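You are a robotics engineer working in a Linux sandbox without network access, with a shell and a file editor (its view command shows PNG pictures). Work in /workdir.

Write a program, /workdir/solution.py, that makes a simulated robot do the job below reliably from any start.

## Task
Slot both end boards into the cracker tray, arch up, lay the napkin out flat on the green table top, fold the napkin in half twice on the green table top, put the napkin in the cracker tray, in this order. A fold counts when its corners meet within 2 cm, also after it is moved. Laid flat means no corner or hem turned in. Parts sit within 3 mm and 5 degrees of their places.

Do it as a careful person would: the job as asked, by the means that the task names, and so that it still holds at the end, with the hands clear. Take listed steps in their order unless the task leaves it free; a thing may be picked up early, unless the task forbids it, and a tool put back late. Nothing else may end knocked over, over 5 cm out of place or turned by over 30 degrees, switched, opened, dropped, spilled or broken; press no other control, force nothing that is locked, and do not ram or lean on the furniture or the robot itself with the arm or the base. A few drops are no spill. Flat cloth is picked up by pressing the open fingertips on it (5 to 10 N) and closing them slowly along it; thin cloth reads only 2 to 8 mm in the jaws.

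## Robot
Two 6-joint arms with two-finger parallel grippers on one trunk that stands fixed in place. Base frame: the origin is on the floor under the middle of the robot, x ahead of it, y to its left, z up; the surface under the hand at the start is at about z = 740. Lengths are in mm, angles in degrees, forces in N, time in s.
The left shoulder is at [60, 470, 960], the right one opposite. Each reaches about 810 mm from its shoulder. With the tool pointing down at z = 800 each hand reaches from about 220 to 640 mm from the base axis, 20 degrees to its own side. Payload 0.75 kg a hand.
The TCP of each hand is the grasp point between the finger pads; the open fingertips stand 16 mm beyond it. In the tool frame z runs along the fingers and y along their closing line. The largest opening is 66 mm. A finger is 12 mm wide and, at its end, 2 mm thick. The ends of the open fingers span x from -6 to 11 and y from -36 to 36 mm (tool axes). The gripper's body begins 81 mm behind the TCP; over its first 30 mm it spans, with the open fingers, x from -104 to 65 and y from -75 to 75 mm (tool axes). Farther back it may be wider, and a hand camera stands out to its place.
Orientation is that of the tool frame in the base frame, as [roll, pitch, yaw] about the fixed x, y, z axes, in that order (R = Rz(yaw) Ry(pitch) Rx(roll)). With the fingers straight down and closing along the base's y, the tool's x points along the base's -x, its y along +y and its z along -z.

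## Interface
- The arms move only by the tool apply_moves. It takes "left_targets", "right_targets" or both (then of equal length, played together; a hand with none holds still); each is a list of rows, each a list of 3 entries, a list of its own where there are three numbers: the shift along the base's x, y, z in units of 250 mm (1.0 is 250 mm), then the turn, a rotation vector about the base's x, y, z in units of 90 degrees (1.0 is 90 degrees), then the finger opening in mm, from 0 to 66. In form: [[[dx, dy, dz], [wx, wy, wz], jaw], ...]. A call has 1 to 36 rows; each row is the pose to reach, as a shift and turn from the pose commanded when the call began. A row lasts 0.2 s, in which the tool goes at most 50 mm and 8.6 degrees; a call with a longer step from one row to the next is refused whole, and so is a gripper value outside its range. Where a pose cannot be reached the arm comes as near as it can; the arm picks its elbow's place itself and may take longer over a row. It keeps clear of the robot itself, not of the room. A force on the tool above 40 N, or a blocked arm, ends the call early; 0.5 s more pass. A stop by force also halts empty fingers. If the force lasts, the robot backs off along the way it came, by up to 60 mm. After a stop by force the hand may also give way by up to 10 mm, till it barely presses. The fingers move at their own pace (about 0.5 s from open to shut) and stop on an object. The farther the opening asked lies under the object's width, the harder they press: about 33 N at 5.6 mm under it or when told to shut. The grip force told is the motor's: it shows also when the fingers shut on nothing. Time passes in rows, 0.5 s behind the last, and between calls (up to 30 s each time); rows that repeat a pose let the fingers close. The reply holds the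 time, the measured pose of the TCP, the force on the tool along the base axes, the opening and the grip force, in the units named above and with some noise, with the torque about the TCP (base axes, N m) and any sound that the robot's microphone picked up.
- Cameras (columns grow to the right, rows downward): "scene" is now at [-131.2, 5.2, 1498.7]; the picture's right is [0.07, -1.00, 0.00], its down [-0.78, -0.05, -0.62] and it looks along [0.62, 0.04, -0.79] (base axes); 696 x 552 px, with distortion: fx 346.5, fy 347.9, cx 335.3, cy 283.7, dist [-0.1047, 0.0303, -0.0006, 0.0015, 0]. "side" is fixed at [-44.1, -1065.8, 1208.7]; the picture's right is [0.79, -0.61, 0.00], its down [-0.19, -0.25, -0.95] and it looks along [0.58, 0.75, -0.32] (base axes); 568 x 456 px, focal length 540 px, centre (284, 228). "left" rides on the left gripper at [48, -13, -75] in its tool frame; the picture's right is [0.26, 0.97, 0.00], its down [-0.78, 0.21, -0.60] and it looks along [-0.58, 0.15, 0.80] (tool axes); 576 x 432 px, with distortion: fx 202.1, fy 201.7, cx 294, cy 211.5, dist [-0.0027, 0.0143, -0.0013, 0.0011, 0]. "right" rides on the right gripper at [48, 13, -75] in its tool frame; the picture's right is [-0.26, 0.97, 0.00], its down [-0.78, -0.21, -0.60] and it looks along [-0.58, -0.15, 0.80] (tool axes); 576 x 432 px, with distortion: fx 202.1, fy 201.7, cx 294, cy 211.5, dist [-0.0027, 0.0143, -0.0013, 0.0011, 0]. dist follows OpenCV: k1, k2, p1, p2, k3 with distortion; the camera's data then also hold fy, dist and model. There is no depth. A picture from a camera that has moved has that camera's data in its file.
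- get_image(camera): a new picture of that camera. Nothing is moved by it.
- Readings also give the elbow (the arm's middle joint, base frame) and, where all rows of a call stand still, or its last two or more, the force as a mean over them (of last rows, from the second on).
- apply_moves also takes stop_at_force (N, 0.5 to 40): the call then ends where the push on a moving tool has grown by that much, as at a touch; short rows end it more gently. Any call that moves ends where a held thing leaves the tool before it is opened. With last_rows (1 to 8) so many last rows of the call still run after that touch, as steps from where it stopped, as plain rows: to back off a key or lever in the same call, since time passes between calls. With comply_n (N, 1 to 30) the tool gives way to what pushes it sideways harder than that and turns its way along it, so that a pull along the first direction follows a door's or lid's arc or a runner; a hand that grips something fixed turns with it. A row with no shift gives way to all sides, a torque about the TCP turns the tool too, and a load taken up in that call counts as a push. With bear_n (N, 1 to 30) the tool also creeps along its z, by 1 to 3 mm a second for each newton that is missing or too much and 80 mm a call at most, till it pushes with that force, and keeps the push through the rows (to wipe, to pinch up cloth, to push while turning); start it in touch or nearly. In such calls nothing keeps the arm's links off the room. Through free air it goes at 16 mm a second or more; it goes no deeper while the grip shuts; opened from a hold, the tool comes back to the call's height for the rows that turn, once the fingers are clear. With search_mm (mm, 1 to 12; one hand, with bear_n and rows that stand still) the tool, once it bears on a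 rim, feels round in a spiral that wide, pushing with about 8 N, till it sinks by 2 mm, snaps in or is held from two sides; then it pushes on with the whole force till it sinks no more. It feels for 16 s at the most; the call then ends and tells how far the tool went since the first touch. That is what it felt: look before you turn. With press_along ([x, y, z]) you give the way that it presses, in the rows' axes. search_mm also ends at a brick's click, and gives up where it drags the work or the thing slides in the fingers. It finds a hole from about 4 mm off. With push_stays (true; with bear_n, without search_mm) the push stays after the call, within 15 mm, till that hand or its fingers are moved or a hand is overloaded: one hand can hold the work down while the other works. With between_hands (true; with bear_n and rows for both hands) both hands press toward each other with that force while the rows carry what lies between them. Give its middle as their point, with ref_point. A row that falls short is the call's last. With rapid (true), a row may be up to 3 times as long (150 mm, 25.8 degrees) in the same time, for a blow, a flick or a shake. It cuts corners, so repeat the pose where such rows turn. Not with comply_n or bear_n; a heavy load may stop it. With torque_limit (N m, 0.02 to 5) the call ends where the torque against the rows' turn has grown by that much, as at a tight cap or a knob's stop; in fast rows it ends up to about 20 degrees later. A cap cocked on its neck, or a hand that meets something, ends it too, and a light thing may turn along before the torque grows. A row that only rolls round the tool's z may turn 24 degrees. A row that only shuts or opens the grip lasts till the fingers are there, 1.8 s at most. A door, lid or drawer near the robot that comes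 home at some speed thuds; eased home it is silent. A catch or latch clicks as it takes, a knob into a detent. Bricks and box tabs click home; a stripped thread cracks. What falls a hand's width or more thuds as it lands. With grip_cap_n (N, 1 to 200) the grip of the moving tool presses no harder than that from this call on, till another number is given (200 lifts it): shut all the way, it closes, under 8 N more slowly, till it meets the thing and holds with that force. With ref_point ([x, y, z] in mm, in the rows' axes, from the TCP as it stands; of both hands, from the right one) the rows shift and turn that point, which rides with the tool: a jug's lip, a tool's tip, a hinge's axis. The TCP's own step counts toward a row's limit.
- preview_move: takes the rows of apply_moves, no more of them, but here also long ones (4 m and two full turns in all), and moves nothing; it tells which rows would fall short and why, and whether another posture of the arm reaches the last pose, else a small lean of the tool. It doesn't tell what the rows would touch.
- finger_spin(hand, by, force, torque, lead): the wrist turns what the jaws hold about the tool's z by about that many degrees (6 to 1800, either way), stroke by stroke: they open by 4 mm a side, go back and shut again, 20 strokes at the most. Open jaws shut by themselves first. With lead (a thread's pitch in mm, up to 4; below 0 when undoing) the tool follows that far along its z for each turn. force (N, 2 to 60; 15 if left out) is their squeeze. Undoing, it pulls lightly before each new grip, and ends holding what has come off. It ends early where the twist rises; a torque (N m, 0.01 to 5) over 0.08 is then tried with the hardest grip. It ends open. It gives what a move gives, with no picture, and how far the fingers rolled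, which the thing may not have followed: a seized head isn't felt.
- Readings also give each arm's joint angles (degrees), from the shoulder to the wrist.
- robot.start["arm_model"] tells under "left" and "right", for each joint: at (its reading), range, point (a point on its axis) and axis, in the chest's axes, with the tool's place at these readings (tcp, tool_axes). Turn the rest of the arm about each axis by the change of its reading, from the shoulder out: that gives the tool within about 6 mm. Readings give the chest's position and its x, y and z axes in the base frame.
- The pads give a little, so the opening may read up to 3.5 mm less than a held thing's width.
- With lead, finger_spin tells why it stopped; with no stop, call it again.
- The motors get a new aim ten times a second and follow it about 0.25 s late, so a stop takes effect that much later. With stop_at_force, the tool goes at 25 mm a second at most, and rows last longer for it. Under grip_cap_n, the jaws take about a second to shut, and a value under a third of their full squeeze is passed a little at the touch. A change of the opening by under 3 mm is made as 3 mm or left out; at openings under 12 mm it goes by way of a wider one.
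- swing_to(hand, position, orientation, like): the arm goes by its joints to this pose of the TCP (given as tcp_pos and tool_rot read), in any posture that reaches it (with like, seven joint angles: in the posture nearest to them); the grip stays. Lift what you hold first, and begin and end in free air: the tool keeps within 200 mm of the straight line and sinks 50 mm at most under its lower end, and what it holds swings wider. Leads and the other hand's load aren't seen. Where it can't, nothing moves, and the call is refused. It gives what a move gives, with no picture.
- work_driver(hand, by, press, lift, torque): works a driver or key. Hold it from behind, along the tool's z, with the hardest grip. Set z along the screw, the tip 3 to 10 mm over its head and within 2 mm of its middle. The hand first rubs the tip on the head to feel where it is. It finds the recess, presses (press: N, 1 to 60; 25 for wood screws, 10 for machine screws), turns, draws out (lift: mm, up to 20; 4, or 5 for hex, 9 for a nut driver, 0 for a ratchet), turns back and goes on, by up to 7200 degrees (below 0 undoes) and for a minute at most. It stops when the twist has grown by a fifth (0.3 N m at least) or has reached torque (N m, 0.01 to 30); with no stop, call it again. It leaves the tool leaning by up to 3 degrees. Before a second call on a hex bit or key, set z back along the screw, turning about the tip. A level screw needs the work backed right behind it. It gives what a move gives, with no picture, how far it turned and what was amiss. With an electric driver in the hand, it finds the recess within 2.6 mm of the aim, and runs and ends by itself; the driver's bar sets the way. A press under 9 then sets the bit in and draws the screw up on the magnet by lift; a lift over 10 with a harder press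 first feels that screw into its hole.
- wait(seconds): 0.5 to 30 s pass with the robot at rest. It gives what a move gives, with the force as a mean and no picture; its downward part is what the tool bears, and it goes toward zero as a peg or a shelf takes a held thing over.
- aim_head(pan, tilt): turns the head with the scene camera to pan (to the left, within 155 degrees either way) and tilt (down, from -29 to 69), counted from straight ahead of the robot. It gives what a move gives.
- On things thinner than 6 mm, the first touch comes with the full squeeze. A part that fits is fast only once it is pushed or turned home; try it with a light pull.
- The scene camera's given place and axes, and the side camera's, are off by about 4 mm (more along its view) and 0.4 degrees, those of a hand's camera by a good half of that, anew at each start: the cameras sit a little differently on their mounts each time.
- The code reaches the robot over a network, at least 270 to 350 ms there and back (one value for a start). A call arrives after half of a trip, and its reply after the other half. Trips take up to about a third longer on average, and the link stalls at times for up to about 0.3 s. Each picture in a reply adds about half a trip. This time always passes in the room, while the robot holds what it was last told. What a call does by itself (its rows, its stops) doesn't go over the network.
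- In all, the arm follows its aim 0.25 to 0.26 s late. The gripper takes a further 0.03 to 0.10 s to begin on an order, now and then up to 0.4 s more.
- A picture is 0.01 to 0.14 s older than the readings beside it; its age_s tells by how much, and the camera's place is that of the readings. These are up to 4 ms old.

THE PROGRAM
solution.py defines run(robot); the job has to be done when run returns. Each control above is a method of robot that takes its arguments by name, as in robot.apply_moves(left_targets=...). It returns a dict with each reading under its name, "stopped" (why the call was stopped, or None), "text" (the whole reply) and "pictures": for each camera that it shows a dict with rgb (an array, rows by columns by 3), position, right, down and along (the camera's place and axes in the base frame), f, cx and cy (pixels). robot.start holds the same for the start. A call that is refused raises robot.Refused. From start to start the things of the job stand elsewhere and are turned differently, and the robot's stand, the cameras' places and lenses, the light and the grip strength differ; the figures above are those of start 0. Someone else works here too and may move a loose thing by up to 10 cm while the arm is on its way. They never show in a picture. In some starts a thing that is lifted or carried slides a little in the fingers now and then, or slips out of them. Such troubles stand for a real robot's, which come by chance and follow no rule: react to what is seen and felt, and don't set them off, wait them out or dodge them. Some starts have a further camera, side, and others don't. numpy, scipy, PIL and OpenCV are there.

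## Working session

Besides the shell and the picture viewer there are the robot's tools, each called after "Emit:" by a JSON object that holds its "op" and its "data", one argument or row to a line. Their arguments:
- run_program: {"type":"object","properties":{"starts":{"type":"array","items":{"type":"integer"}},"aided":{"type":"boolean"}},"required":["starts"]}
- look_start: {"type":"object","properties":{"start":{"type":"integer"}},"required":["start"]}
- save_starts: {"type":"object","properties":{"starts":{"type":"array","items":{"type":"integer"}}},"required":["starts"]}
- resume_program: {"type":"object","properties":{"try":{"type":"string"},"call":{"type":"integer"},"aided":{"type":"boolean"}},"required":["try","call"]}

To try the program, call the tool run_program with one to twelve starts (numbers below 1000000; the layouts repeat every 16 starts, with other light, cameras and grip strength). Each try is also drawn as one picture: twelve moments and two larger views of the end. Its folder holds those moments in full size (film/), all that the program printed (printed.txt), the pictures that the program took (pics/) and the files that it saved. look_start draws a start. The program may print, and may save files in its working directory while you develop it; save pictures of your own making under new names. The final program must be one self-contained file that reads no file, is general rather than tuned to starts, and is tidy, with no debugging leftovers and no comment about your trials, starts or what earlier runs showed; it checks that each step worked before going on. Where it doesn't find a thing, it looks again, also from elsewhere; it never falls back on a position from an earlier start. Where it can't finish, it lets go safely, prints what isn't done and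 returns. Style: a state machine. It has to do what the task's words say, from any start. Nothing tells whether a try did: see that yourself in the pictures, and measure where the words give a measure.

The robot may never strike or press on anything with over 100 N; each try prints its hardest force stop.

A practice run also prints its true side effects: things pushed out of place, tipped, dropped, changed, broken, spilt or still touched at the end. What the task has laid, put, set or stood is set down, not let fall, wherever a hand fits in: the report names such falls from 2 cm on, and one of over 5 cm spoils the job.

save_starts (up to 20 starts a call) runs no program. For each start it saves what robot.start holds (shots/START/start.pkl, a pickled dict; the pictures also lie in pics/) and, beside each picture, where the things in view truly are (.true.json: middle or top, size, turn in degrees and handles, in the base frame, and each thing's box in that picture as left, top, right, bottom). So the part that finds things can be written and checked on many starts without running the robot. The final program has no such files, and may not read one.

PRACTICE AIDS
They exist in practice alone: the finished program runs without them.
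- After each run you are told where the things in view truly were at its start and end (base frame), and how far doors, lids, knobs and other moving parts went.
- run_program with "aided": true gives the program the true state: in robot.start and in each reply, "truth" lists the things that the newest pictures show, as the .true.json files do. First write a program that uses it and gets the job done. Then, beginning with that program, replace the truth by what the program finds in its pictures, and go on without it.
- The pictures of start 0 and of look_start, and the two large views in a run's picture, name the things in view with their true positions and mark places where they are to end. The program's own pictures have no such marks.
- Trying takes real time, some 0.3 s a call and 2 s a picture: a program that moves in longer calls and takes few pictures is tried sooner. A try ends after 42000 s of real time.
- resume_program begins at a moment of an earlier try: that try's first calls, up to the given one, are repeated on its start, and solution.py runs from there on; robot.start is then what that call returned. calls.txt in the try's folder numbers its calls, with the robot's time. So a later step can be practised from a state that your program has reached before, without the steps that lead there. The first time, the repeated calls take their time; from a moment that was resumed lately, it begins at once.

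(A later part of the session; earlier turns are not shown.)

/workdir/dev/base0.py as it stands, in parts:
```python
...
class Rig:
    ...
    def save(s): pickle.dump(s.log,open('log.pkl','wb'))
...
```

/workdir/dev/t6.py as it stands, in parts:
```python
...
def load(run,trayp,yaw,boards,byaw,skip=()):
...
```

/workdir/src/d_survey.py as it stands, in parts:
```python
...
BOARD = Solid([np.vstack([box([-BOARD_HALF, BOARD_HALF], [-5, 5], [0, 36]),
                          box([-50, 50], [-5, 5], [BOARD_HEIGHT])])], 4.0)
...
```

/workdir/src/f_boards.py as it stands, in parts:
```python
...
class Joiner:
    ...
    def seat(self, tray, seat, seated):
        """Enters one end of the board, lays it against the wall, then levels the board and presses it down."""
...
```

View /workdir/runs/071_start95/film.png

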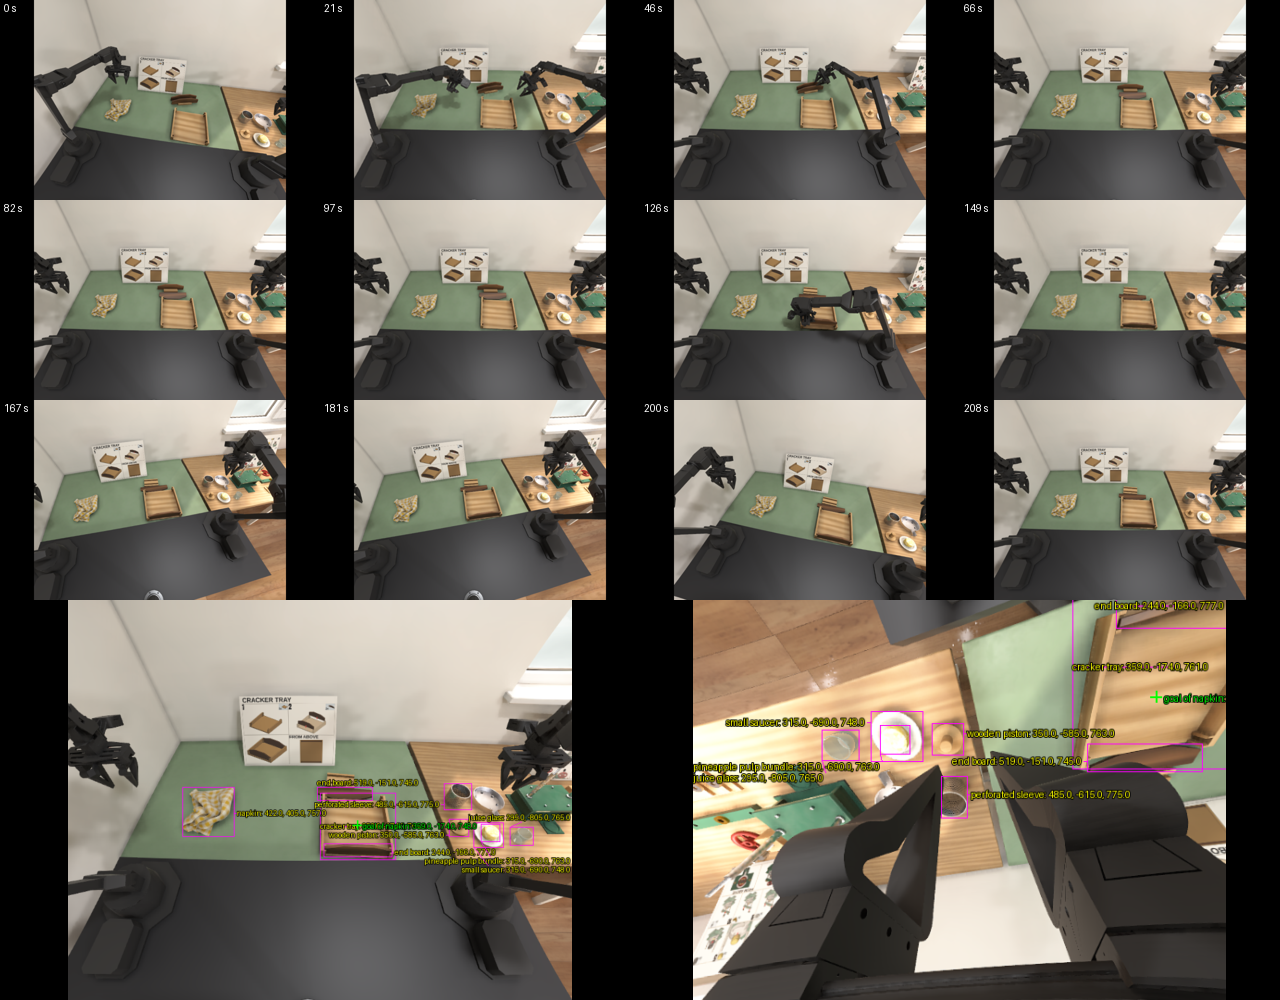

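```bash
cd /workdir/dev; python3 - <<'E'
import pickle
for r in ('061_start33','065_start60'):
    L=pickle.load(open(f'../runs/{r}/log.pkl','rb')); last=None
    for k,e in enumerate(L):
        t=e[2].get('truth')
        if t:
            s=[(x['name'][:9],x.get('centre'),x.get('yaw'),x.get('tilt')) for x in t if x['name'] in('end board','board rack','cracker tray') and 'centre' in x]
            if s!=last and k>20 and k<70: print(r,k,e[0],e[2].get('right_tcp_pos'),e[2].get('right_finger_gap'),s)
            last=s
    print([x for x in t if x['name']=='end board'])
    for k in range(22,58):
        if 'slip' in L[k][2].get('text','') or L[k][2].get('stopped'): print(k,L[k][2]['text'][:400], L[k][2].get('stopped'))
E
python3 - <<'E'
from PIL import Image
W=Image.new('RGB',(1260,800))
for i,r in enumerate(('061_start33','065_start60')):
    im=Image.open(f'/workdir/runs/{r}/film.png'); print(im.size)
    W.paste(im.crop((0,600,1260,1000)),(0,400*i))
W.save('/workdir/v/a.png')
E
```

```text
061_start33 24 apply_moves [687.8, -299.2, 791.3] 9.0 [('cracker t', [449.0, -191.0, 761.0], -166.0, 0), ('end board', [703.0, -273.0, 775.0], -117.0, 1), ('end board', [744.0, -293.0, 775.0], -117.0, 0), ('board rac', [724.0, -283.0, 749.0], -117.0, 0)]
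061_start33 25 apply_moves [687.5, -300.8, 809.4] 9.0 [('cracker t', [449.0, -191.0, 761.0], -166.0, 0), ('end board', [703.0, -275.0, 793.0], -117.0, 1), ('end board', [743.0, -293.0, 775.0], -117.0, 0), ('board rac', [723.0, -283.0, 749.0], -117.0, 0)]
061_start33 26 apply_moves [687.9, -300.8, 871.3] 9.0 [('cracker t', [449.0, -191.0, 761.0], -166.0, 0), ('end board', [703.0, -274.0, 856.0], -117.0, 1), ('end board', [743.0, -293.0, 775.0], -117.0, 0), ('board rac', [723.0, -283.0, 749.0], -117.0, 0)]
061_start33 27 apply_moves [486.1, -204.6, 844.8] 9.0 [('cracker t', [449.0, -191.0, 761.0], -166.0, 0), ('end board', [466.0, -225.0, 825.0], 45.0, 8), ('end board', [743.0, -293.0, 775.0], -117.0, 0), ('board rac', [723.0, -283.0, 749.0], -117.0, 0)]
061_start33 28 apply_moves [391.7, -82.9, 851.1] 9.0 [('cracker t', [449.0, -191.0, 761.0], -166.0, 0), ('end board', [421.0, -73.0, 845.0], -167.0, 25), ('end board', [743.0, -293.0, 775.0], -117.0, 0), ('board rac', [723.0, -283.0, 749.0], -117.0, 0)]
061_start33 29 get_image None None [('cracker t', [449.0, -191.0, 761.0], -166.0, 0), ('end board', [421.0, -73.0, 844.0], -167.0, 25), ('end board', [743.0, -293.0, 775.0], -117.0, 0), ('board rac', [723.0, -283.0, 749.0], -117.0, 0)]
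061_start33 31 apply_moves [398.0, -88.1, 850.9] 9.0 [('cracker t', [449.0, -191.0, 761.0], -166.0, 0), ('end board', [423.0, -79.0, 832.0], -166.0, 1), ('end board', [743.0, -293.0, 775.0], -117.0, 0), ('board rac', [723.0, -283.0, 749.0], -117.0, 0)]
061_start33 32 get_image None None [('cracker t', [449.0, -191.0, 761.0], -166.0, 0), ('end board', [423.0, -79.0, 832.0], -166.0, 0), ('end board', [743.0, -293.0, 775.0], -117.0, 0), ('board rac', [723.0, -283.0, 749.0], -117.0, 0)]
061_start33 34 apply_moves [394.9, -87.2, 846.1] 9.0 [('cracker t', [449.0, -191.0, 761.0], -166.0, 0), ('end board', [419.0, -78.0, 826.0], -166.0, 2), ('end board', [743.0, -293.0, 775.0], -117.0, 0), ('board rac', [723.0, -283.0, 749.0], -117.0, 0)]
061_start33 35 apply_moves [397.3, -87.2, 845.5] 9.0 [('cracker t', [449.0, -191.0, 761.0], -166.0, 0), ('end board', [422.0, -78.0, 825.0], -166.0, 2), ('end board', [743.0, -293.0, 775.0], -117.0, 0), ('board rac', [723.0, -283.0, 749.0], -117.0, 0)]
061_start33 36 apply_moves [396.3, -88.2, 845.1] 9.0 [('cracker t', [449.0, -191.0, 761.0], -166.0, 0), ('end board', [420.0, -79.0, 825.0], -166.0, 2), ('end board', [743.0, -293.0, 775.0], -117.0, 0), ('board rac', [723.0, -283.0, 749.0], -117.0, 0)]
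061_start33 37 apply_moves [396.2, -87.2, 820.2] 9.0 [('cracker t', [449.0, -190.0, 761.0], -167.0, 0), ('end board', [421.0, -78.0, 801.0], -166.0, 1), ('end board', [743.0, -293.0, 775.0], -117.0, 0), ('board rac', [723.0, -283.0, 749.0], -117.0, 0)]
061_start33 38 apply_moves [396.3, -87.2, 811.4] 9.0 [('cracker t', [449.0, -191.0, 761.0], -166.0, 0), ('end board', [422.0, -78.0, 793.0], -166.0, 1), ('end board', [743.0, -293.0, 775.0], -117.0, 0), ('board rac', [723.0, -283.0, 749.0], -117.0, 0)]
061_start33 39 apply_moves [397.7, -86.7, 796.1] 9.0 [('cracker t', [449.0, -191.0, 761.0], -166.0, 0), ('end board', [422.0, -78.0, 777.0], -166.0, 0), ('end board', [743.0, -293.0, 775.0], -117.0, 0), ('board rac', [723.0, -283.0, 749.0], -117.0, 0)]
061_start33 41 get_image None None [('cracker t', [449.0, -190.0, 761.0], -166.0, 0), ('end board', [422.0, -78.0, 777.0], -166.0, 0), ('end board', [743.0, -293.0, 775.0], -117.0, 0), ('board rac', [723.0, -283.0, 749.0], -117.0, 0)]
061_start33 44 apply_moves [270.6, -511.3, 1072.5] 30.0 [('cracker t', [449.0, -190.0, 761.0], -166.0, 0), ('end board', [422.0, -78.0, 777.0], -166.0, 0), ('end board', [743.0, -293.0, 775.0], -117.0, 0)]
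061_start33 47 apply_moves [723.4, -331.2, 832.6] 35.1 [('cracker t', [449.0, -190.0, 761.0], -166.0, 0), ('end board', [422.0, -78.0, 777.0], -166.0, 0), ('end board', [743.0, -293.0, 775.0], -117.0, 0), ('board rac', [723.0, -283.0, 749.0], -117.0, 0)]
061_start33 53 apply_moves [718.1, -329.0, 786.3] 9.0 [('cracker t', [449.0, -190.0, 761.0], -166.0, 0), ('end board', [422.0, -78.0, 777.0], -166.0, 0), ('end board', [740.0, -292.0, 775.0], -117.0, 8), ('board rac', [724.0, -283.0, 749.0], -117.0, 0)]
061_start33 54 apply_moves [716.7, -329.8, 803.6] 9.0 [('cracker t', [449.0, -190.0, 761.0], -166.0, 0), ('end board', [422.0, -78.0, 777.0], -166.0, 0), ('end board', [739.0, -293.0, 793.0], -117.0, 8), ('board rac', [722.0, -283.0, 749.0], -117.0, 0)]
061_start33 55 apply_moves [720.3, -329.4, 871.9] 0.0 [('cracker t', [449.0, -190.0, 761.0], -166.0, 0), ('end board', [422.0, -78.0, 777.0], -166.0, 0), ('end board', [720.0, -286.0, 763.0], -114.0, 90), ('board rac', [722.0, -283.0, 749.0], -117.0, 0)]
061_start33 58 apply_moves [270.0, -522.1, 1089.0] 30.0 [('cracker t', [449.0, -190.0, 761.0], -166.0, 0), ('end board', [422.0, -78.0, 777.0], -166.0, 0), ('end board', [720.0, -286.0, 763.0], -114.0, 90)]
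[{'name': 'end board', 'centre': [422.0, -78.0, 777.0], 'size': [228.0, 10.0, 58.0], 'yaw': -166.0, 'tilt': 0, 'foot_top_z': [748.0, 806.0]}, {'name': 'end board', 'centre': [720.0, -286.0, 763.0], 'size': [228.0, 10.0, 58.0], 'yaw': -114.0, 'tilt': 90, 'foot_top_z': [758.0, 768.0]}]
55 time: 112.4
left_tcp_pos: [270.9, 480.5, 1081.4]
left_tool_rot: [-179.9, 0.8, -179.9]
left_force: [-1.2, -0.8, 0.2]
left_ft_torque: [-0.02, -0.02, 0.05]
left_finger_gap: 65.9
left_grasp_force: 0.1
left_joint angles: [-3.0, -28.4, 0.0, 112.8, 0.1, 94.7, -2.9]
left_elbow: [-30.0, 464.9, 1251.9]
right_tcp_pos: [720.3, -329.4, 871.9]
right_tool_rot: [166.0, -33.0, 75.9]
right_force: [6.4, 0.8, 0.8]
ri stopped in row 4 (right hand): the held thing left the tool; the commanded pose is now the measured one
065_start60 24 apply_moves [644.7, -275.8, 791.6] 9.2 [('cracker t', [409.0, -299.0, 761.0], -98.0, 0), ('end board', [646.0, -272.0, 775.0], -124.0, 1), ('end board', [681.0, -296.0, 775.0], -124.0, 0), ('board rac', [663.0, -284.0, 749.0], -124.0, 0)]
065_start60 25 apply_moves [643.5, -275.4, 807.2] 9.2 [('cracker t', [409.0, -299.0, 761.0], -98.0, 0), ('end board', [645.0, -272.0, 791.0], -123.0, 1), ('end board', [682.0, -296.0, 775.0], -124.0, 0), ('board rac', [663.0, -284.0, 749.0], -124.0, 0)]
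065_start60 26 apply_moves [645.4, -275.7, 876.9] 0.0 [('cracker t', [409.0, -299.0, 761.0], -98.0, 0), ('end board', [623.0, -247.0, 763.0], -116.0, 111), ('end board', [682.0, -296.0, 775.0], -123.0, 0), ('board rac', [663.0, -284.0, 749.0], -123.0, 0)]
065_start60 27 apply_moves [646.0, -275.5, 877.0] 29.9 [('cracker t', [409.0, -299.0, 761.0], -98.0, 0), ('end board', [616.0, -244.0, 755.0], -123.0, 110), ('end board', [682.0, -296.0, 775.0], -123.0, 0), ('board rac', [663.0, -284.0, 749.0], -123.0, 0)]
065_start60 29 apply_moves [271.2, -517.3, 1073.8] 29.9 [('cracker t', [409.0, -299.0, 761.0], -98.0, 0), ('end board', [616.0, -244.0, 755.0], -123.0, 110), ('end board', [682.0, -296.0, 775.0], -123.0, 0)]
065_start60 36 apply_moves [651.1, -267.0, 836.7] 29.9 [('cracker t', [409.0, -299.0, 761.0], -98.0, 0), ('end board', [616.0, -244.0, 755.0], -123.0, 110), ('end board', [682.0, -296.0, 775.0], -123.0, 0), ('board rac', [663.0, -284.0, 749.0], -123.0, 0)]
065_start60 41 apply_moves [270.9, -520.7, 1075.3] 29.9 [('cracker t', [409.0, -299.0, 761.0], -98.0, 0), ('end board', [616.0, -244.0, 755.0], -123.0, 110), ('end board', [682.0, -296.0, 775.0], -123.0, 0)]
065_start60 58 apply_moves [658.7, -274.7, 836.0] 29.9 [('cracker t', [409.0, -299.0, 761.0], -98.0, 0), ('end board', [616.0, -244.0, 755.0], -123.0, 110), ('end board', [682.0, -296.0, 775.0], -123.0, 0), ('board rac', [663.0, -284.0, 749.0], -123.0, 0)]
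065_start60 63 apply_moves [271.2, -520.9, 1074.7] 29.9 [('cracker t', [409.0, -299.0, 761.0], -98.0, 0), ('end board', [616.0, -244.0, 755.0], -123.0, 110), ('end board', [682.0, -296.0, 775.0], -123.0, 0)]
[{'name': 'end board', 'centre': [616.0, -244.0, 755.0], 'size': [228.0, 10.0, 58.0], 'yaw': -123.0, 'tilt': 110, 'foot_top_z': [740.0, 769.0]}, {'name': 'end board', 'centre': [682.0, -296.0, 775.0], 'size': [228.0, 10.0, 58.0], 'yaw': -123.0, 'tilt': 0, 'foot_top_z': [746.0, 804.0]}]
26 time: 55.5
left_tcp_pos: [268.8, 480.2, 1082.7]
left_tool_rot: [-179.9, 0.9, -179.8]
left_force: [0.8, -1.1, -0.1]
left_ft_torque: [0.03, -0.02, 0.02]
left_finger_gap: 66.0
left_grasp_force: 0.0
left_joint angles: [-3.0, -28.8, 0.0, 112.9, 0.2, 95.1, -2.8]
left_elbow: [-32.0, 464.8, 1252.0]
right_tcp_pos: [645.4, -275.7, 876.9]
right_tool_rot: [-179.4, -20.6, 52.4]
right_force: [0.6, 1.0, -3.5]
ri stopped in row 4 (right hand): the held thing left the tool; the commanded pose is now the measured one
(1280, 1000)
(1280, 1000)
```

View /workdir/v/a.png

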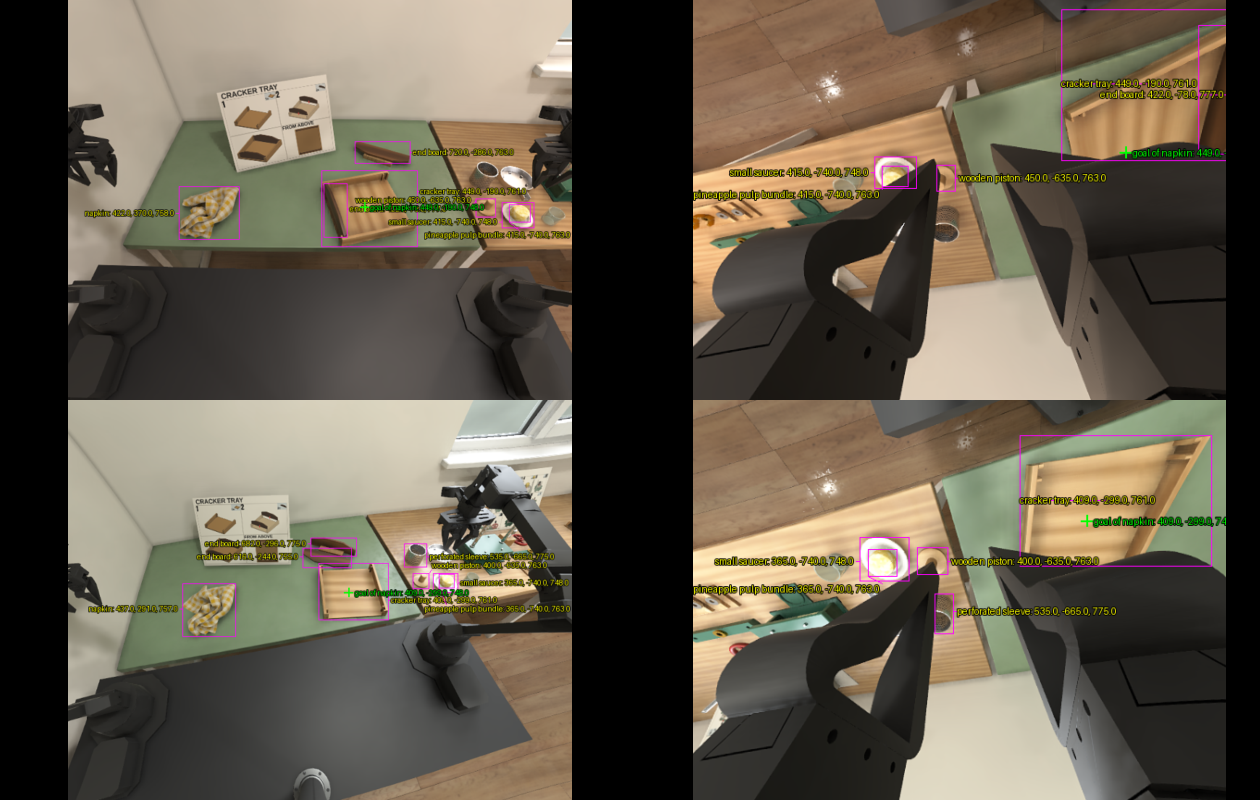

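```bash
cd /workdir
cat src/b_fit.py; cat src/a_geom.py
```

```text
# ---------------------------------------------------------------- pictures and fitting of solid models

class Play:
    """An unknown small shift and turn, and how large (mm, degrees) it may be."""

    def __init__(self, shift=0.0, twist=0.0):
        self.spread = np.maximum(np.r_[np.broadcast_to(shift, 3), np.broadcast_to(twist, 3)], 1e-3)
        self.change, self.error = np.zeros(6), self.spread

    @property
    def matrix(self):
        return pose(self.change[:3], turn(self.change[3:]))


class Frame:
    """A pose to be estimated: a guess in its parent's axes, and the play that it has."""

    def __init__(self, guess, play=None, parent=None):
        self.guess, self.play, self.parent = guess, play, parent

    @property
    def local(self):
        return self.guess if self.play is None else self.guess @ self.play.matrix

    @property
    def world(self):
        return self.local if self.parent is None else self.parent.world @ self.local

    def chain(self):
        """This frame and its ancestors, as far as they have play."""
        return [self] * (self.play is not None) + ([] if self.parent is None else self.parent.chain())


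class Shot:
    """One picture, its lens and the frame of its camera."""

    def __init__(self, picture, frame):
        self.frame = frame
        self.rgb = np.asarray(picture["rgb"], np.float32)
        self.focal = np.array([picture["f"], picture.get("fy", picture["f"])], float)
        self.centre = np.array([picture["cx"], picture["cy"]], float)
        self.dist = np.asarray(picture.get("dist", np.zeros(5)), float)
        self.hand = None
        self.hidden = np.zeros(self.rgb.shape[:2], np.uint8)
        self.smooth = cv2.GaussianBlur(self.rgb, (0, 0), 0.7)
        log = np.log(self.smooth + 4)
        red, yellow, light = log[..., 0] - log[..., 1], log[..., 1] - log[..., 2], self.smooth[..., 1]
        lit = light > 45
        green = lit & (red < np.percentile(red[lit], 2) + 0.07) if lit.any() else ~lit
        self.table_rgb = np.median(self.smooth[green], axis=0)
        self.red = red - np.median(red[green])
        self.yellow = yellow - np.median(yellow[green])
        self.light = light / np.median(light[green])

    def lens(self, local):
        """Pixels of points given in the camera's axes."""
        x, y = (local[..., :2] / np.maximum(local[..., 2:], 1.0)).T
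        k1, k2, p1, p2, _ = self.dist
        r = np.minimum(x * x + y * y, 3.5)
        k = 1 + k1 * r + k2 * r * r
        bent = [x * k + 2 * p1 * x * y + p2 * (r + 2 * x * x), y * k + 2 * p2 * x * y + p1 * (r + 2 * y * y)]
        return np.array(bent).T * self.focal + self.centre

    def pixels(self, points):
        return self.lens(apply(inverse(self.frame.world), points))

    def rays(self, pixels):
        K = np.array([[self.focal[0], 0, self.centre[0]], [0, self.focal[1], self.centre[1]], [0, 0, 1]])
        flat = cv2.undistortPoints(np.asarray(pixels, float).reshape(-1, 1, 2), K, self.dist)[:, 0]
        return np.c_[flat, np.ones(len(flat))] @ self.frame.world[:3, :3].T

    def on_level(self, pixels, z=TABLE_Z):
        eye, rays = self.frame.world[:3, 3], self.rays(pixels)
        return eye + rays * ((z - eye[2]) / np.minimum(rays[:, 2], -1e-3))[:, None]

    def sample(self, image, pixels, outside=0):
        pixels = np.asarray(pixels, np.float32)
        return cv2.remap(image, pixels[..., 0], pixels[..., 1], cv2.INTER_LINEAR,
                         borderMode=cv2.BORDER_CONSTANT, borderValue=outside)

    def clear(self, pixels):
        """Which of these pixels lie in the picture and are not covered by the robot."""
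        return self.sample(self.hidden, pixels, 255) == 0

    def hide(self, points, margin):
        """Marks the outline of a convex part of the robot as covered."""
        local = apply(inverse(self.frame.world), points)
        ahead, behind = local[local[:, 2] > 12], local[local[:, 2] <= 12]
        if not len(ahead):
            return
        local = np.vstack([ahead] + [a + (behind - a) * (a[2] - 12) / (a[2] - behind[:, 2:]) for a in ahead])
        hull = cv2.convexHull(np.clip(self.lens(local), -30000, 30000).astype(np.int32))
        cv2.fillConvexPoly(self.hidden, hull, 255)
        cv2.polylines(self.hidden, [hull], True, 255, 2 * margin)

    def trim_hidden(self):
        """Frees the marked pixels that plainly do not show the robot's dark grey."""
        red = cv2.GaussianBlur(self.red, (0, 0), 1.0)
        grey = (self.hidden > 0) & ((np.abs(red - 0.16) < 0.115) | (self.light < 0.13))
        self.hidden &= 255 * grown(grown(grey, -2), 5).astype(np.uint8)


def grown(mask, cells):
    """The mask grown, or shrunk, by this many cells."""
    disc = cv2.getStructuringElement(cv2.MORPH_ELLIPSE, (2 * round(abs(cells)) + 1,) * 2)
    return (cv2.dilate if cells > 0 else cv2.erode)(mask.astype(np.uint8), disc) > 0


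def box(xs, ys, zs):
    return np.array([[x, y, z] for x in xs for y in ys for z in zs], float)


class Solid:
    """A union of convex parts, with points spread along its edges."""

    def __init__(self, parts, pitch=5.0, above=-np.inf):
        self.parts, self.planes, ends = parts, [], []
        for part in parts:
            hull = spatial.ConvexHull(part)
            self.planes.append(np.unique(hull.equations.round(6), axis=0))
            for i, others in enumerate(hull.neighbors):
                for j in others:
                    if j > i and hull.equations[i, :3] @ hull.equations[j, :3] < 0.995:
                        ends.append(part[np.intersect1d(hull.simplices[i], hull.simplices[j])])
        points, along = [], []
        for a, b in ends:
            length = np.linalg.norm(b - a)
            count = max(int(length / pitch), 2 if length > 7 else 1)
            points += [a + (b - a) * (k + 0.5) / count for k in range(count)]
            along += [unit(b - a)] * count
        points, along = np.array(points), np.array(along)
        first = np.array([unit(np.cross(a, [0.31, 0.57, 0.76])) for a in along])
        filled = sum(self.distance(points + 0.2 * (math.cos(a) * first + math.sin(a) * np.cross(along, first))) < 0
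                     for a in np.arange(48) * math.pi / 24 + 0.01) / 48
        ridge = (filled < 0.485) & (points[:, 2] > above)
        self.points, self.along = points[ridge], along[ridge]

    def distance(self, points):
        """How far, at least, each point lies outside the solid."""
        return np.min([(points @ p[:, :3].T + p[:, 3]).max(axis=1) for p in self.planes], axis=0)

    def depth(self, eye, rays):
        """For each ray the multiple of it at which it enters the solid (inf where it misses)."""
        nearest = np.full(len(rays), np.inf)
        for planes in self.planes:
            rate = rays @ planes[:, :3].T
            rate[np.abs(rate) < 1e-9] = 1e-9
            cross = -(planes[:, :3] @ eye + planes[:, 3]) / rate
            enter = np.where(rate < 0, cross, 0).max(axis=1)
            leave = np.where(rate > 0, cross, np.inf).min(axis=1)
            nearest = np.where(enter < leave, np.minimum(nearest, enter), nearest)
        return nearest


class Body:
    """A solid at a frame."""

    def __init__(self, solid, frame):
        self.solid, self.frame = solid, frame

    def depth(self, eye, rays):
        back = inverse(self.frame.world)
        return self.solid.depth(apply(back, eye), rays @ back[:3, :3].T)

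    def clearance(self, points):
        return self.solid.distance(apply(inverse(self.frame.world), points)).min()


class Edges:
    """The edge points of a body that one picture can show, and where the picture has them."""

    def __init__(self, shot, body, scene):
        self.shot, self.body = shot, body
        T, camera = body.frame.world, shot.frame.world
        points, eye = apply(T, body.solid.points), camera[:3, 3]
        along = body.solid.along @ T[:3, :3].T
        rays, at = points - eye, shot.pixels(points)
        tangent = shot.pixels(points + along) - at
        stretch = np.linalg.norm(tangent, axis=1)
        keep = (rays @ camera[:3, 2] > 15) & shot.clear(at[None])[0]
        keep &= stretch > 0.25 * shot.focal[0] / np.linalg.norm(rays, axis=1)
        keep &= np.min([b.depth(eye, rays) for b in scene], axis=0) > 1 - 0.6 / np.linalg.norm(rays, axis=1)
        self.local, self.at = body.solid.points[keep], at[keep]
        self.tangent = tangent[keep] / stretch[keep, None]
        self.normal = self.tangent[:, ::-1] * [1, -1]
        self.density = np.minimum(stretch[keep] * 2.5, 1.0)
        self.scene, self.found, self.weight = scene, self.at, np.zeros(len(self.at))

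    def profiles(self, image, steps):
        spots = self.at[:, None] + steps[None, :, None] * self.normal[:, None]
        values = sum(self.shot.sample(image, spots + k * self.tangent[:, None]) for k in (-1, 0, 1)) / 3
        return values, self.shot.clear(spots)

    def seek_outline(self, reach, likeness):
        """Finds where the outline leaves the body's colour."""
        eye = self.shot.frame.world[:3, 3]
        free = [np.isinf(np.min([b.depth(eye, self.shot.rays(self.at + side * 2.0 * self.normal))
                                 for b in self.scene], axis=0)) for side in (1, -1)]
        self.normal = self.normal * np.where(free[0], 1, -1)[:, None]
        steps = np.arange(-reach - 3, reach + 3.1)
        values, clear = self.profiles(likeness, steps)
        drop = ndimage.correlate1d(values, np.array([1, 1, 1, 0, -1, -1, -1]) / 3, axis=1)
        drop = np.where(ndimage.minimum_filter1d(clear, 7, axis=1), drop, 0)[:, 3:-3]
        best = np.argmax(drop * (1 - 0.4 * (steps[3:-3] / reach) ** 2), axis=1)
        self.found = self.at + steps[3:-3][best, None] * self.normal
        self.weight = (free[0] != free[1]) * (drop[np.arange(len(best)), best] > 0.35) * self.density

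    def seek_edge(self, reach):
        """Finds the nearest clear step in colour or brightness."""
        steps = np.arange(-reach - 1.0, reach + 1.01, 0.5)
        values, clear = self.profiles(self.shot.smooth, steps)
        step = (values[:, 2:] - values[:, :-2]) / (np.median(values[..., 1], axis=1)[:, None, None] + 30)
        size = np.sqrt(step.mean(axis=2) ** 2 + 4 * (step[..., 0] - step[..., 1]) ** 2)
        left, mid, right = size[:, :-2], size[:, 1:-1], size[:, 2:]
        peak = (mid > left) & (mid >= right) & ndimage.minimum_filter1d(clear, 5, axis=1)[:, 2:-2]
        offset = steps[2:-2] + 0.25 * (right - left) / np.maximum(2 * mid - left - right, 1e-6)
        score = np.where(peak, np.sqrt(mid) / (1 + (offset / (0.6 * reach)) ** 2), 0)
        rows, best = np.arange(len(score)), np.argmax(score, axis=1)
        self.found = self.at + np.where(peak, offset, 0)[rows, best, None] * self.normal
        self.weight = peak[rows, best] * np.clip((mid[rows, best] - 0.015) / 0.05, 0, 1) * self.density

    def misses(self):
        at = self.shot.pixels(apply(self.body.frame.world, self.local))
        return np.sum((at - self.found) * self.normal, axis=1)

    def agreement(self, within=0.8):
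        """The share of the edge points that the picture confirms."""
        hit = (self.weight > 0.3 * self.density) & (np.abs(self.misses()) < within)
        return float(np.sum(hit * self.density) / max(np.sum(self.density), 12.0))

    def slopes(self, plays):
        """How the misses change with the plays."""
        points = apply(self.body.frame.world, self.local)
        at = self.shot.pixels(points)
        pull = np.stack([np.sum((self.shot.pixels(points + 0.1 * e) - at) * self.normal, axis=1) / 0.1
                         for e in np.eye(3)], axis=1)
        J = np.zeros((len(points), 6 * len(plays)))
        for sign, chain in ((1, self.body.frame.chain()), (-1, self.shot.frame.chain())):
            for frame in chain:
                k, T = 6 * plays.index(frame.play), frame.world
                J[:, k:k + 3] += sign * pull @ T[:3, :3] @ turn(frame.play.change[3:]).T
                J[:, k + 3:k + 6] += sign * np.radians(np.cross(points - T[:3, 3], pull) @ T[:3, :3])
        return J


def adjust(measures, scale):
    """Takes up the plays so that the measures' misses (of about this size in pixels) get least."""
    plays = list(dict.fromkeys(f.play for m in measures for f in m.shot.frame.chain() + m.body.frame.chain()))
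    if not plays:
        return
    prior = 1 / np.concatenate([p.spread for p in plays]) ** 2
    for _ in range(4):
        H, g = np.diag(prior), prior * np.concatenate([p.change for p in plays])
        for measure in measures:
            miss, J = measure.misses(), measure.slopes(plays)
            weight = measure.weight / (1 + (miss / scale) ** 2) ** 2 / (1.5 * scale) ** 2
            H, g = H + J.T @ (J * weight[:, None]), g + J.T @ (weight * miss)
        doubt = np.linalg.inv(H)
        for play, step, error in zip(plays, (doubt @ g).reshape(-1, 6), np.sqrt(np.diag(doubt)).reshape(-1, 6)):
            play.change, play.error = play.change - step, error


def wood_likeness(shot):
    return np.clip((shot.red - 0.10) / 0.18, 0, 1)


def board_likeness(shot):
    return wood_likeness(shot) * np.clip((0.8 - shot.light) / 0.25, 0, 1)


def finger_likeness(shot):
    return np.clip((0.62 - shot.light) / 0.25, 0, 1)


def fit(shots, bodies, others=(), outline=(), edge=(3, 2, 1.5), likeness=wood_likeness):
    """Fits the bodies to the pictures: first by their outlines, then by all edges, within these reaches."""
    scene, measures = list(bodies) + list(others), []
    for coarse, reach in [(True, r) for r in outline] + [(False, r) for r in edge]:
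        measures = [m for m in (Edges(s, b, scene) for s in shots for b in bodies) if len(m.at)]
        for measure in measures:
            if coarse:
                measure.seek_outline(reach, likeness(measure.shot))
            else:
                measure.seek_edge(reach)
        adjust(measures, reach * (0.6 if coarse else 0.4))
    found = {(m.shot, m.body): m.agreement() for m in measures}
    return np.array([[found.get((s, b), 0.0) for b in bodies] for s in shots])
"""Assembles the cracker tray, lays the napkin flat, folds it twice and puts it in the tray."""
import itertools
import math
import time

import cv2
import numpy as np
from scipy import ndimage, optimize, spatial
from scipy.spatial.transform import Rotation

# ---------------------------------------------------------------- geometry (mm, degrees)

TABLE_Z = 740.0
UP = np.array([0.0, 0.0, 1.0])


def unit(v):
    v = np.asarray(v, float)
    return v / max(np.linalg.norm(v), 1e-9)


def heading(angle):
    """Level unit vector at this angle from the base's x."""
    return np.array([math.cos(math.radians(angle)), math.sin(math.radians(angle)), 0.0])


def bearing(v):
    return math.degrees(math.atan2(v[1], v[0]))


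def wrap(angle, period=360.0):
    return (angle + period / 2) % period - period / 2


def turn(vector):
    """Rotation matrix of a rotation vector."""
    return cv2.Rodrigues(np.radians(np.asarray(vector, float)))[0]


def turn_vector(matrix):
    return Rotation.from_matrix(matrix).as_rotvec(degrees=True)


def rot_x(angle):
    c, s = math.cos(math.radians(angle)), math.sin(math.radians(angle))
    return np.array([[1, 0, 0], [0, c, -s], [0, s, c]])


def rot_y(angle):
    c, s = math.cos(math.radians(angle)), math.sin(math.radians(angle))
    return np.array([[c, 0, s], [0, 1, 0], [-s, 0, c]])


def rot_z(angle):
    c, s = math.cos(math.radians(angle)), math.sin(math.radians(angle))
    return np.array([[c, -s, 0], [s, c, 0], [0, 0, 1]])


def pose(position=(0, 0, 0), rotation=None):
    out = np.eye(4)
    out[:3, 3] = position
    if rotation is not None:
        out[:3, :3] = rotation
    return out


def inverse(T):
    return pose(-T[:3, :3].T @ T[:3, 3], T[:3, :3].T)


def apply(T, points):
    return np.asarray(points, float) @ T[:3, :3].T + T[:3, 3]


def shifted(T, shift):
    return pose(T[:3, 3] + shift, T[:3, :3])


def blend(A, B, part):
    """The pose this part of the way from A to B."""
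    swing = turn_vector(B[:3, :3] @ A[:3, :3].T)
    return pose(A[:3, 3] + part * (B[:3, 3] - A[:3, 3]), turn(part * swing) @ A[:3, :3])


def apart(A, B):
    """Distance and angle between two poses."""
    return np.linalg.norm(A[:3, 3] - B[:3, 3]), np.linalg.norm(turn_vector(A[:3, :3] @ B[:3, :3].T))


def yaw_of(T):
    return bearing(T[:3, 0])


# ---------------------------------------------------------------- arm kinematics

SHOULDER = {"left": np.array([60.0, 470.0, 960.0]), "right": np.array([60.0, -470.0, 960.0])}
UPPER_ARM = np.array([60.0, 0.0, 300.0])
FOREARM, WRIST_TO_TCP, TIP = 300.0, 199.7, 16.0
JOINT_LOW = np.array([-175.0, -104.0, 14.0, -175.0, -105.0, -175.0])
JOINT_HIGH = np.array([175.0, 70.0, 178.0, 175.0, 126.0, 175.0])


def forward(hand, q):
    upper = rot_z(q[0]) @ rot_y(q[1])
    fore = upper @ rot_y(q[2])
    tool = fore @ rot_z(q[3]) @ rot_y(q[4]) @ rot_z(q[5])
    return pose(SHOULDER[hand] + upper @ UPPER_ARM + FOREARM * fore[:, 2] + WRIST_TO_TCP * tool[:, 2], tool)


def joints_for(hand, T):
    """Joint angles (elbow up, wrist unflipped) for a tool pose, or None beyond the arm's length."""
    wrist = T[:3, 3] - WRIST_TO_TCP * T[:3, 2] - SHOULDER[hand]
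    upper, crank = np.linalg.norm(UPPER_ARM), math.degrees(math.atan2(UPPER_ARM[0], UPPER_ARM[2]))
    cosine = (wrist @ wrist - upper ** 2 - FOREARM ** 2) / (2 * upper * FOREARM)
    if abs(cosine) > 1:
        return None
    bend = math.acos(cosine)
    rise = math.atan2(math.hypot(wrist[0], wrist[1]), wrist[2]) - math.atan2(
        FOREARM * math.sin(bend), upper + FOREARM * cosine)
    q = [bearing(wrist), math.degrees(rise) - crank, math.degrees(bend) + crank]
    M = (rot_z(q[0]) @ rot_y(q[1] + q[2])).T @ T[:3, :3]
    return np.array(q + [bearing(M[:, 2]), math.degrees(math.acos(np.clip(M[2, 2], -1, 1))),
                         bearing([-M[2, 0], M[2, 1]])])
```

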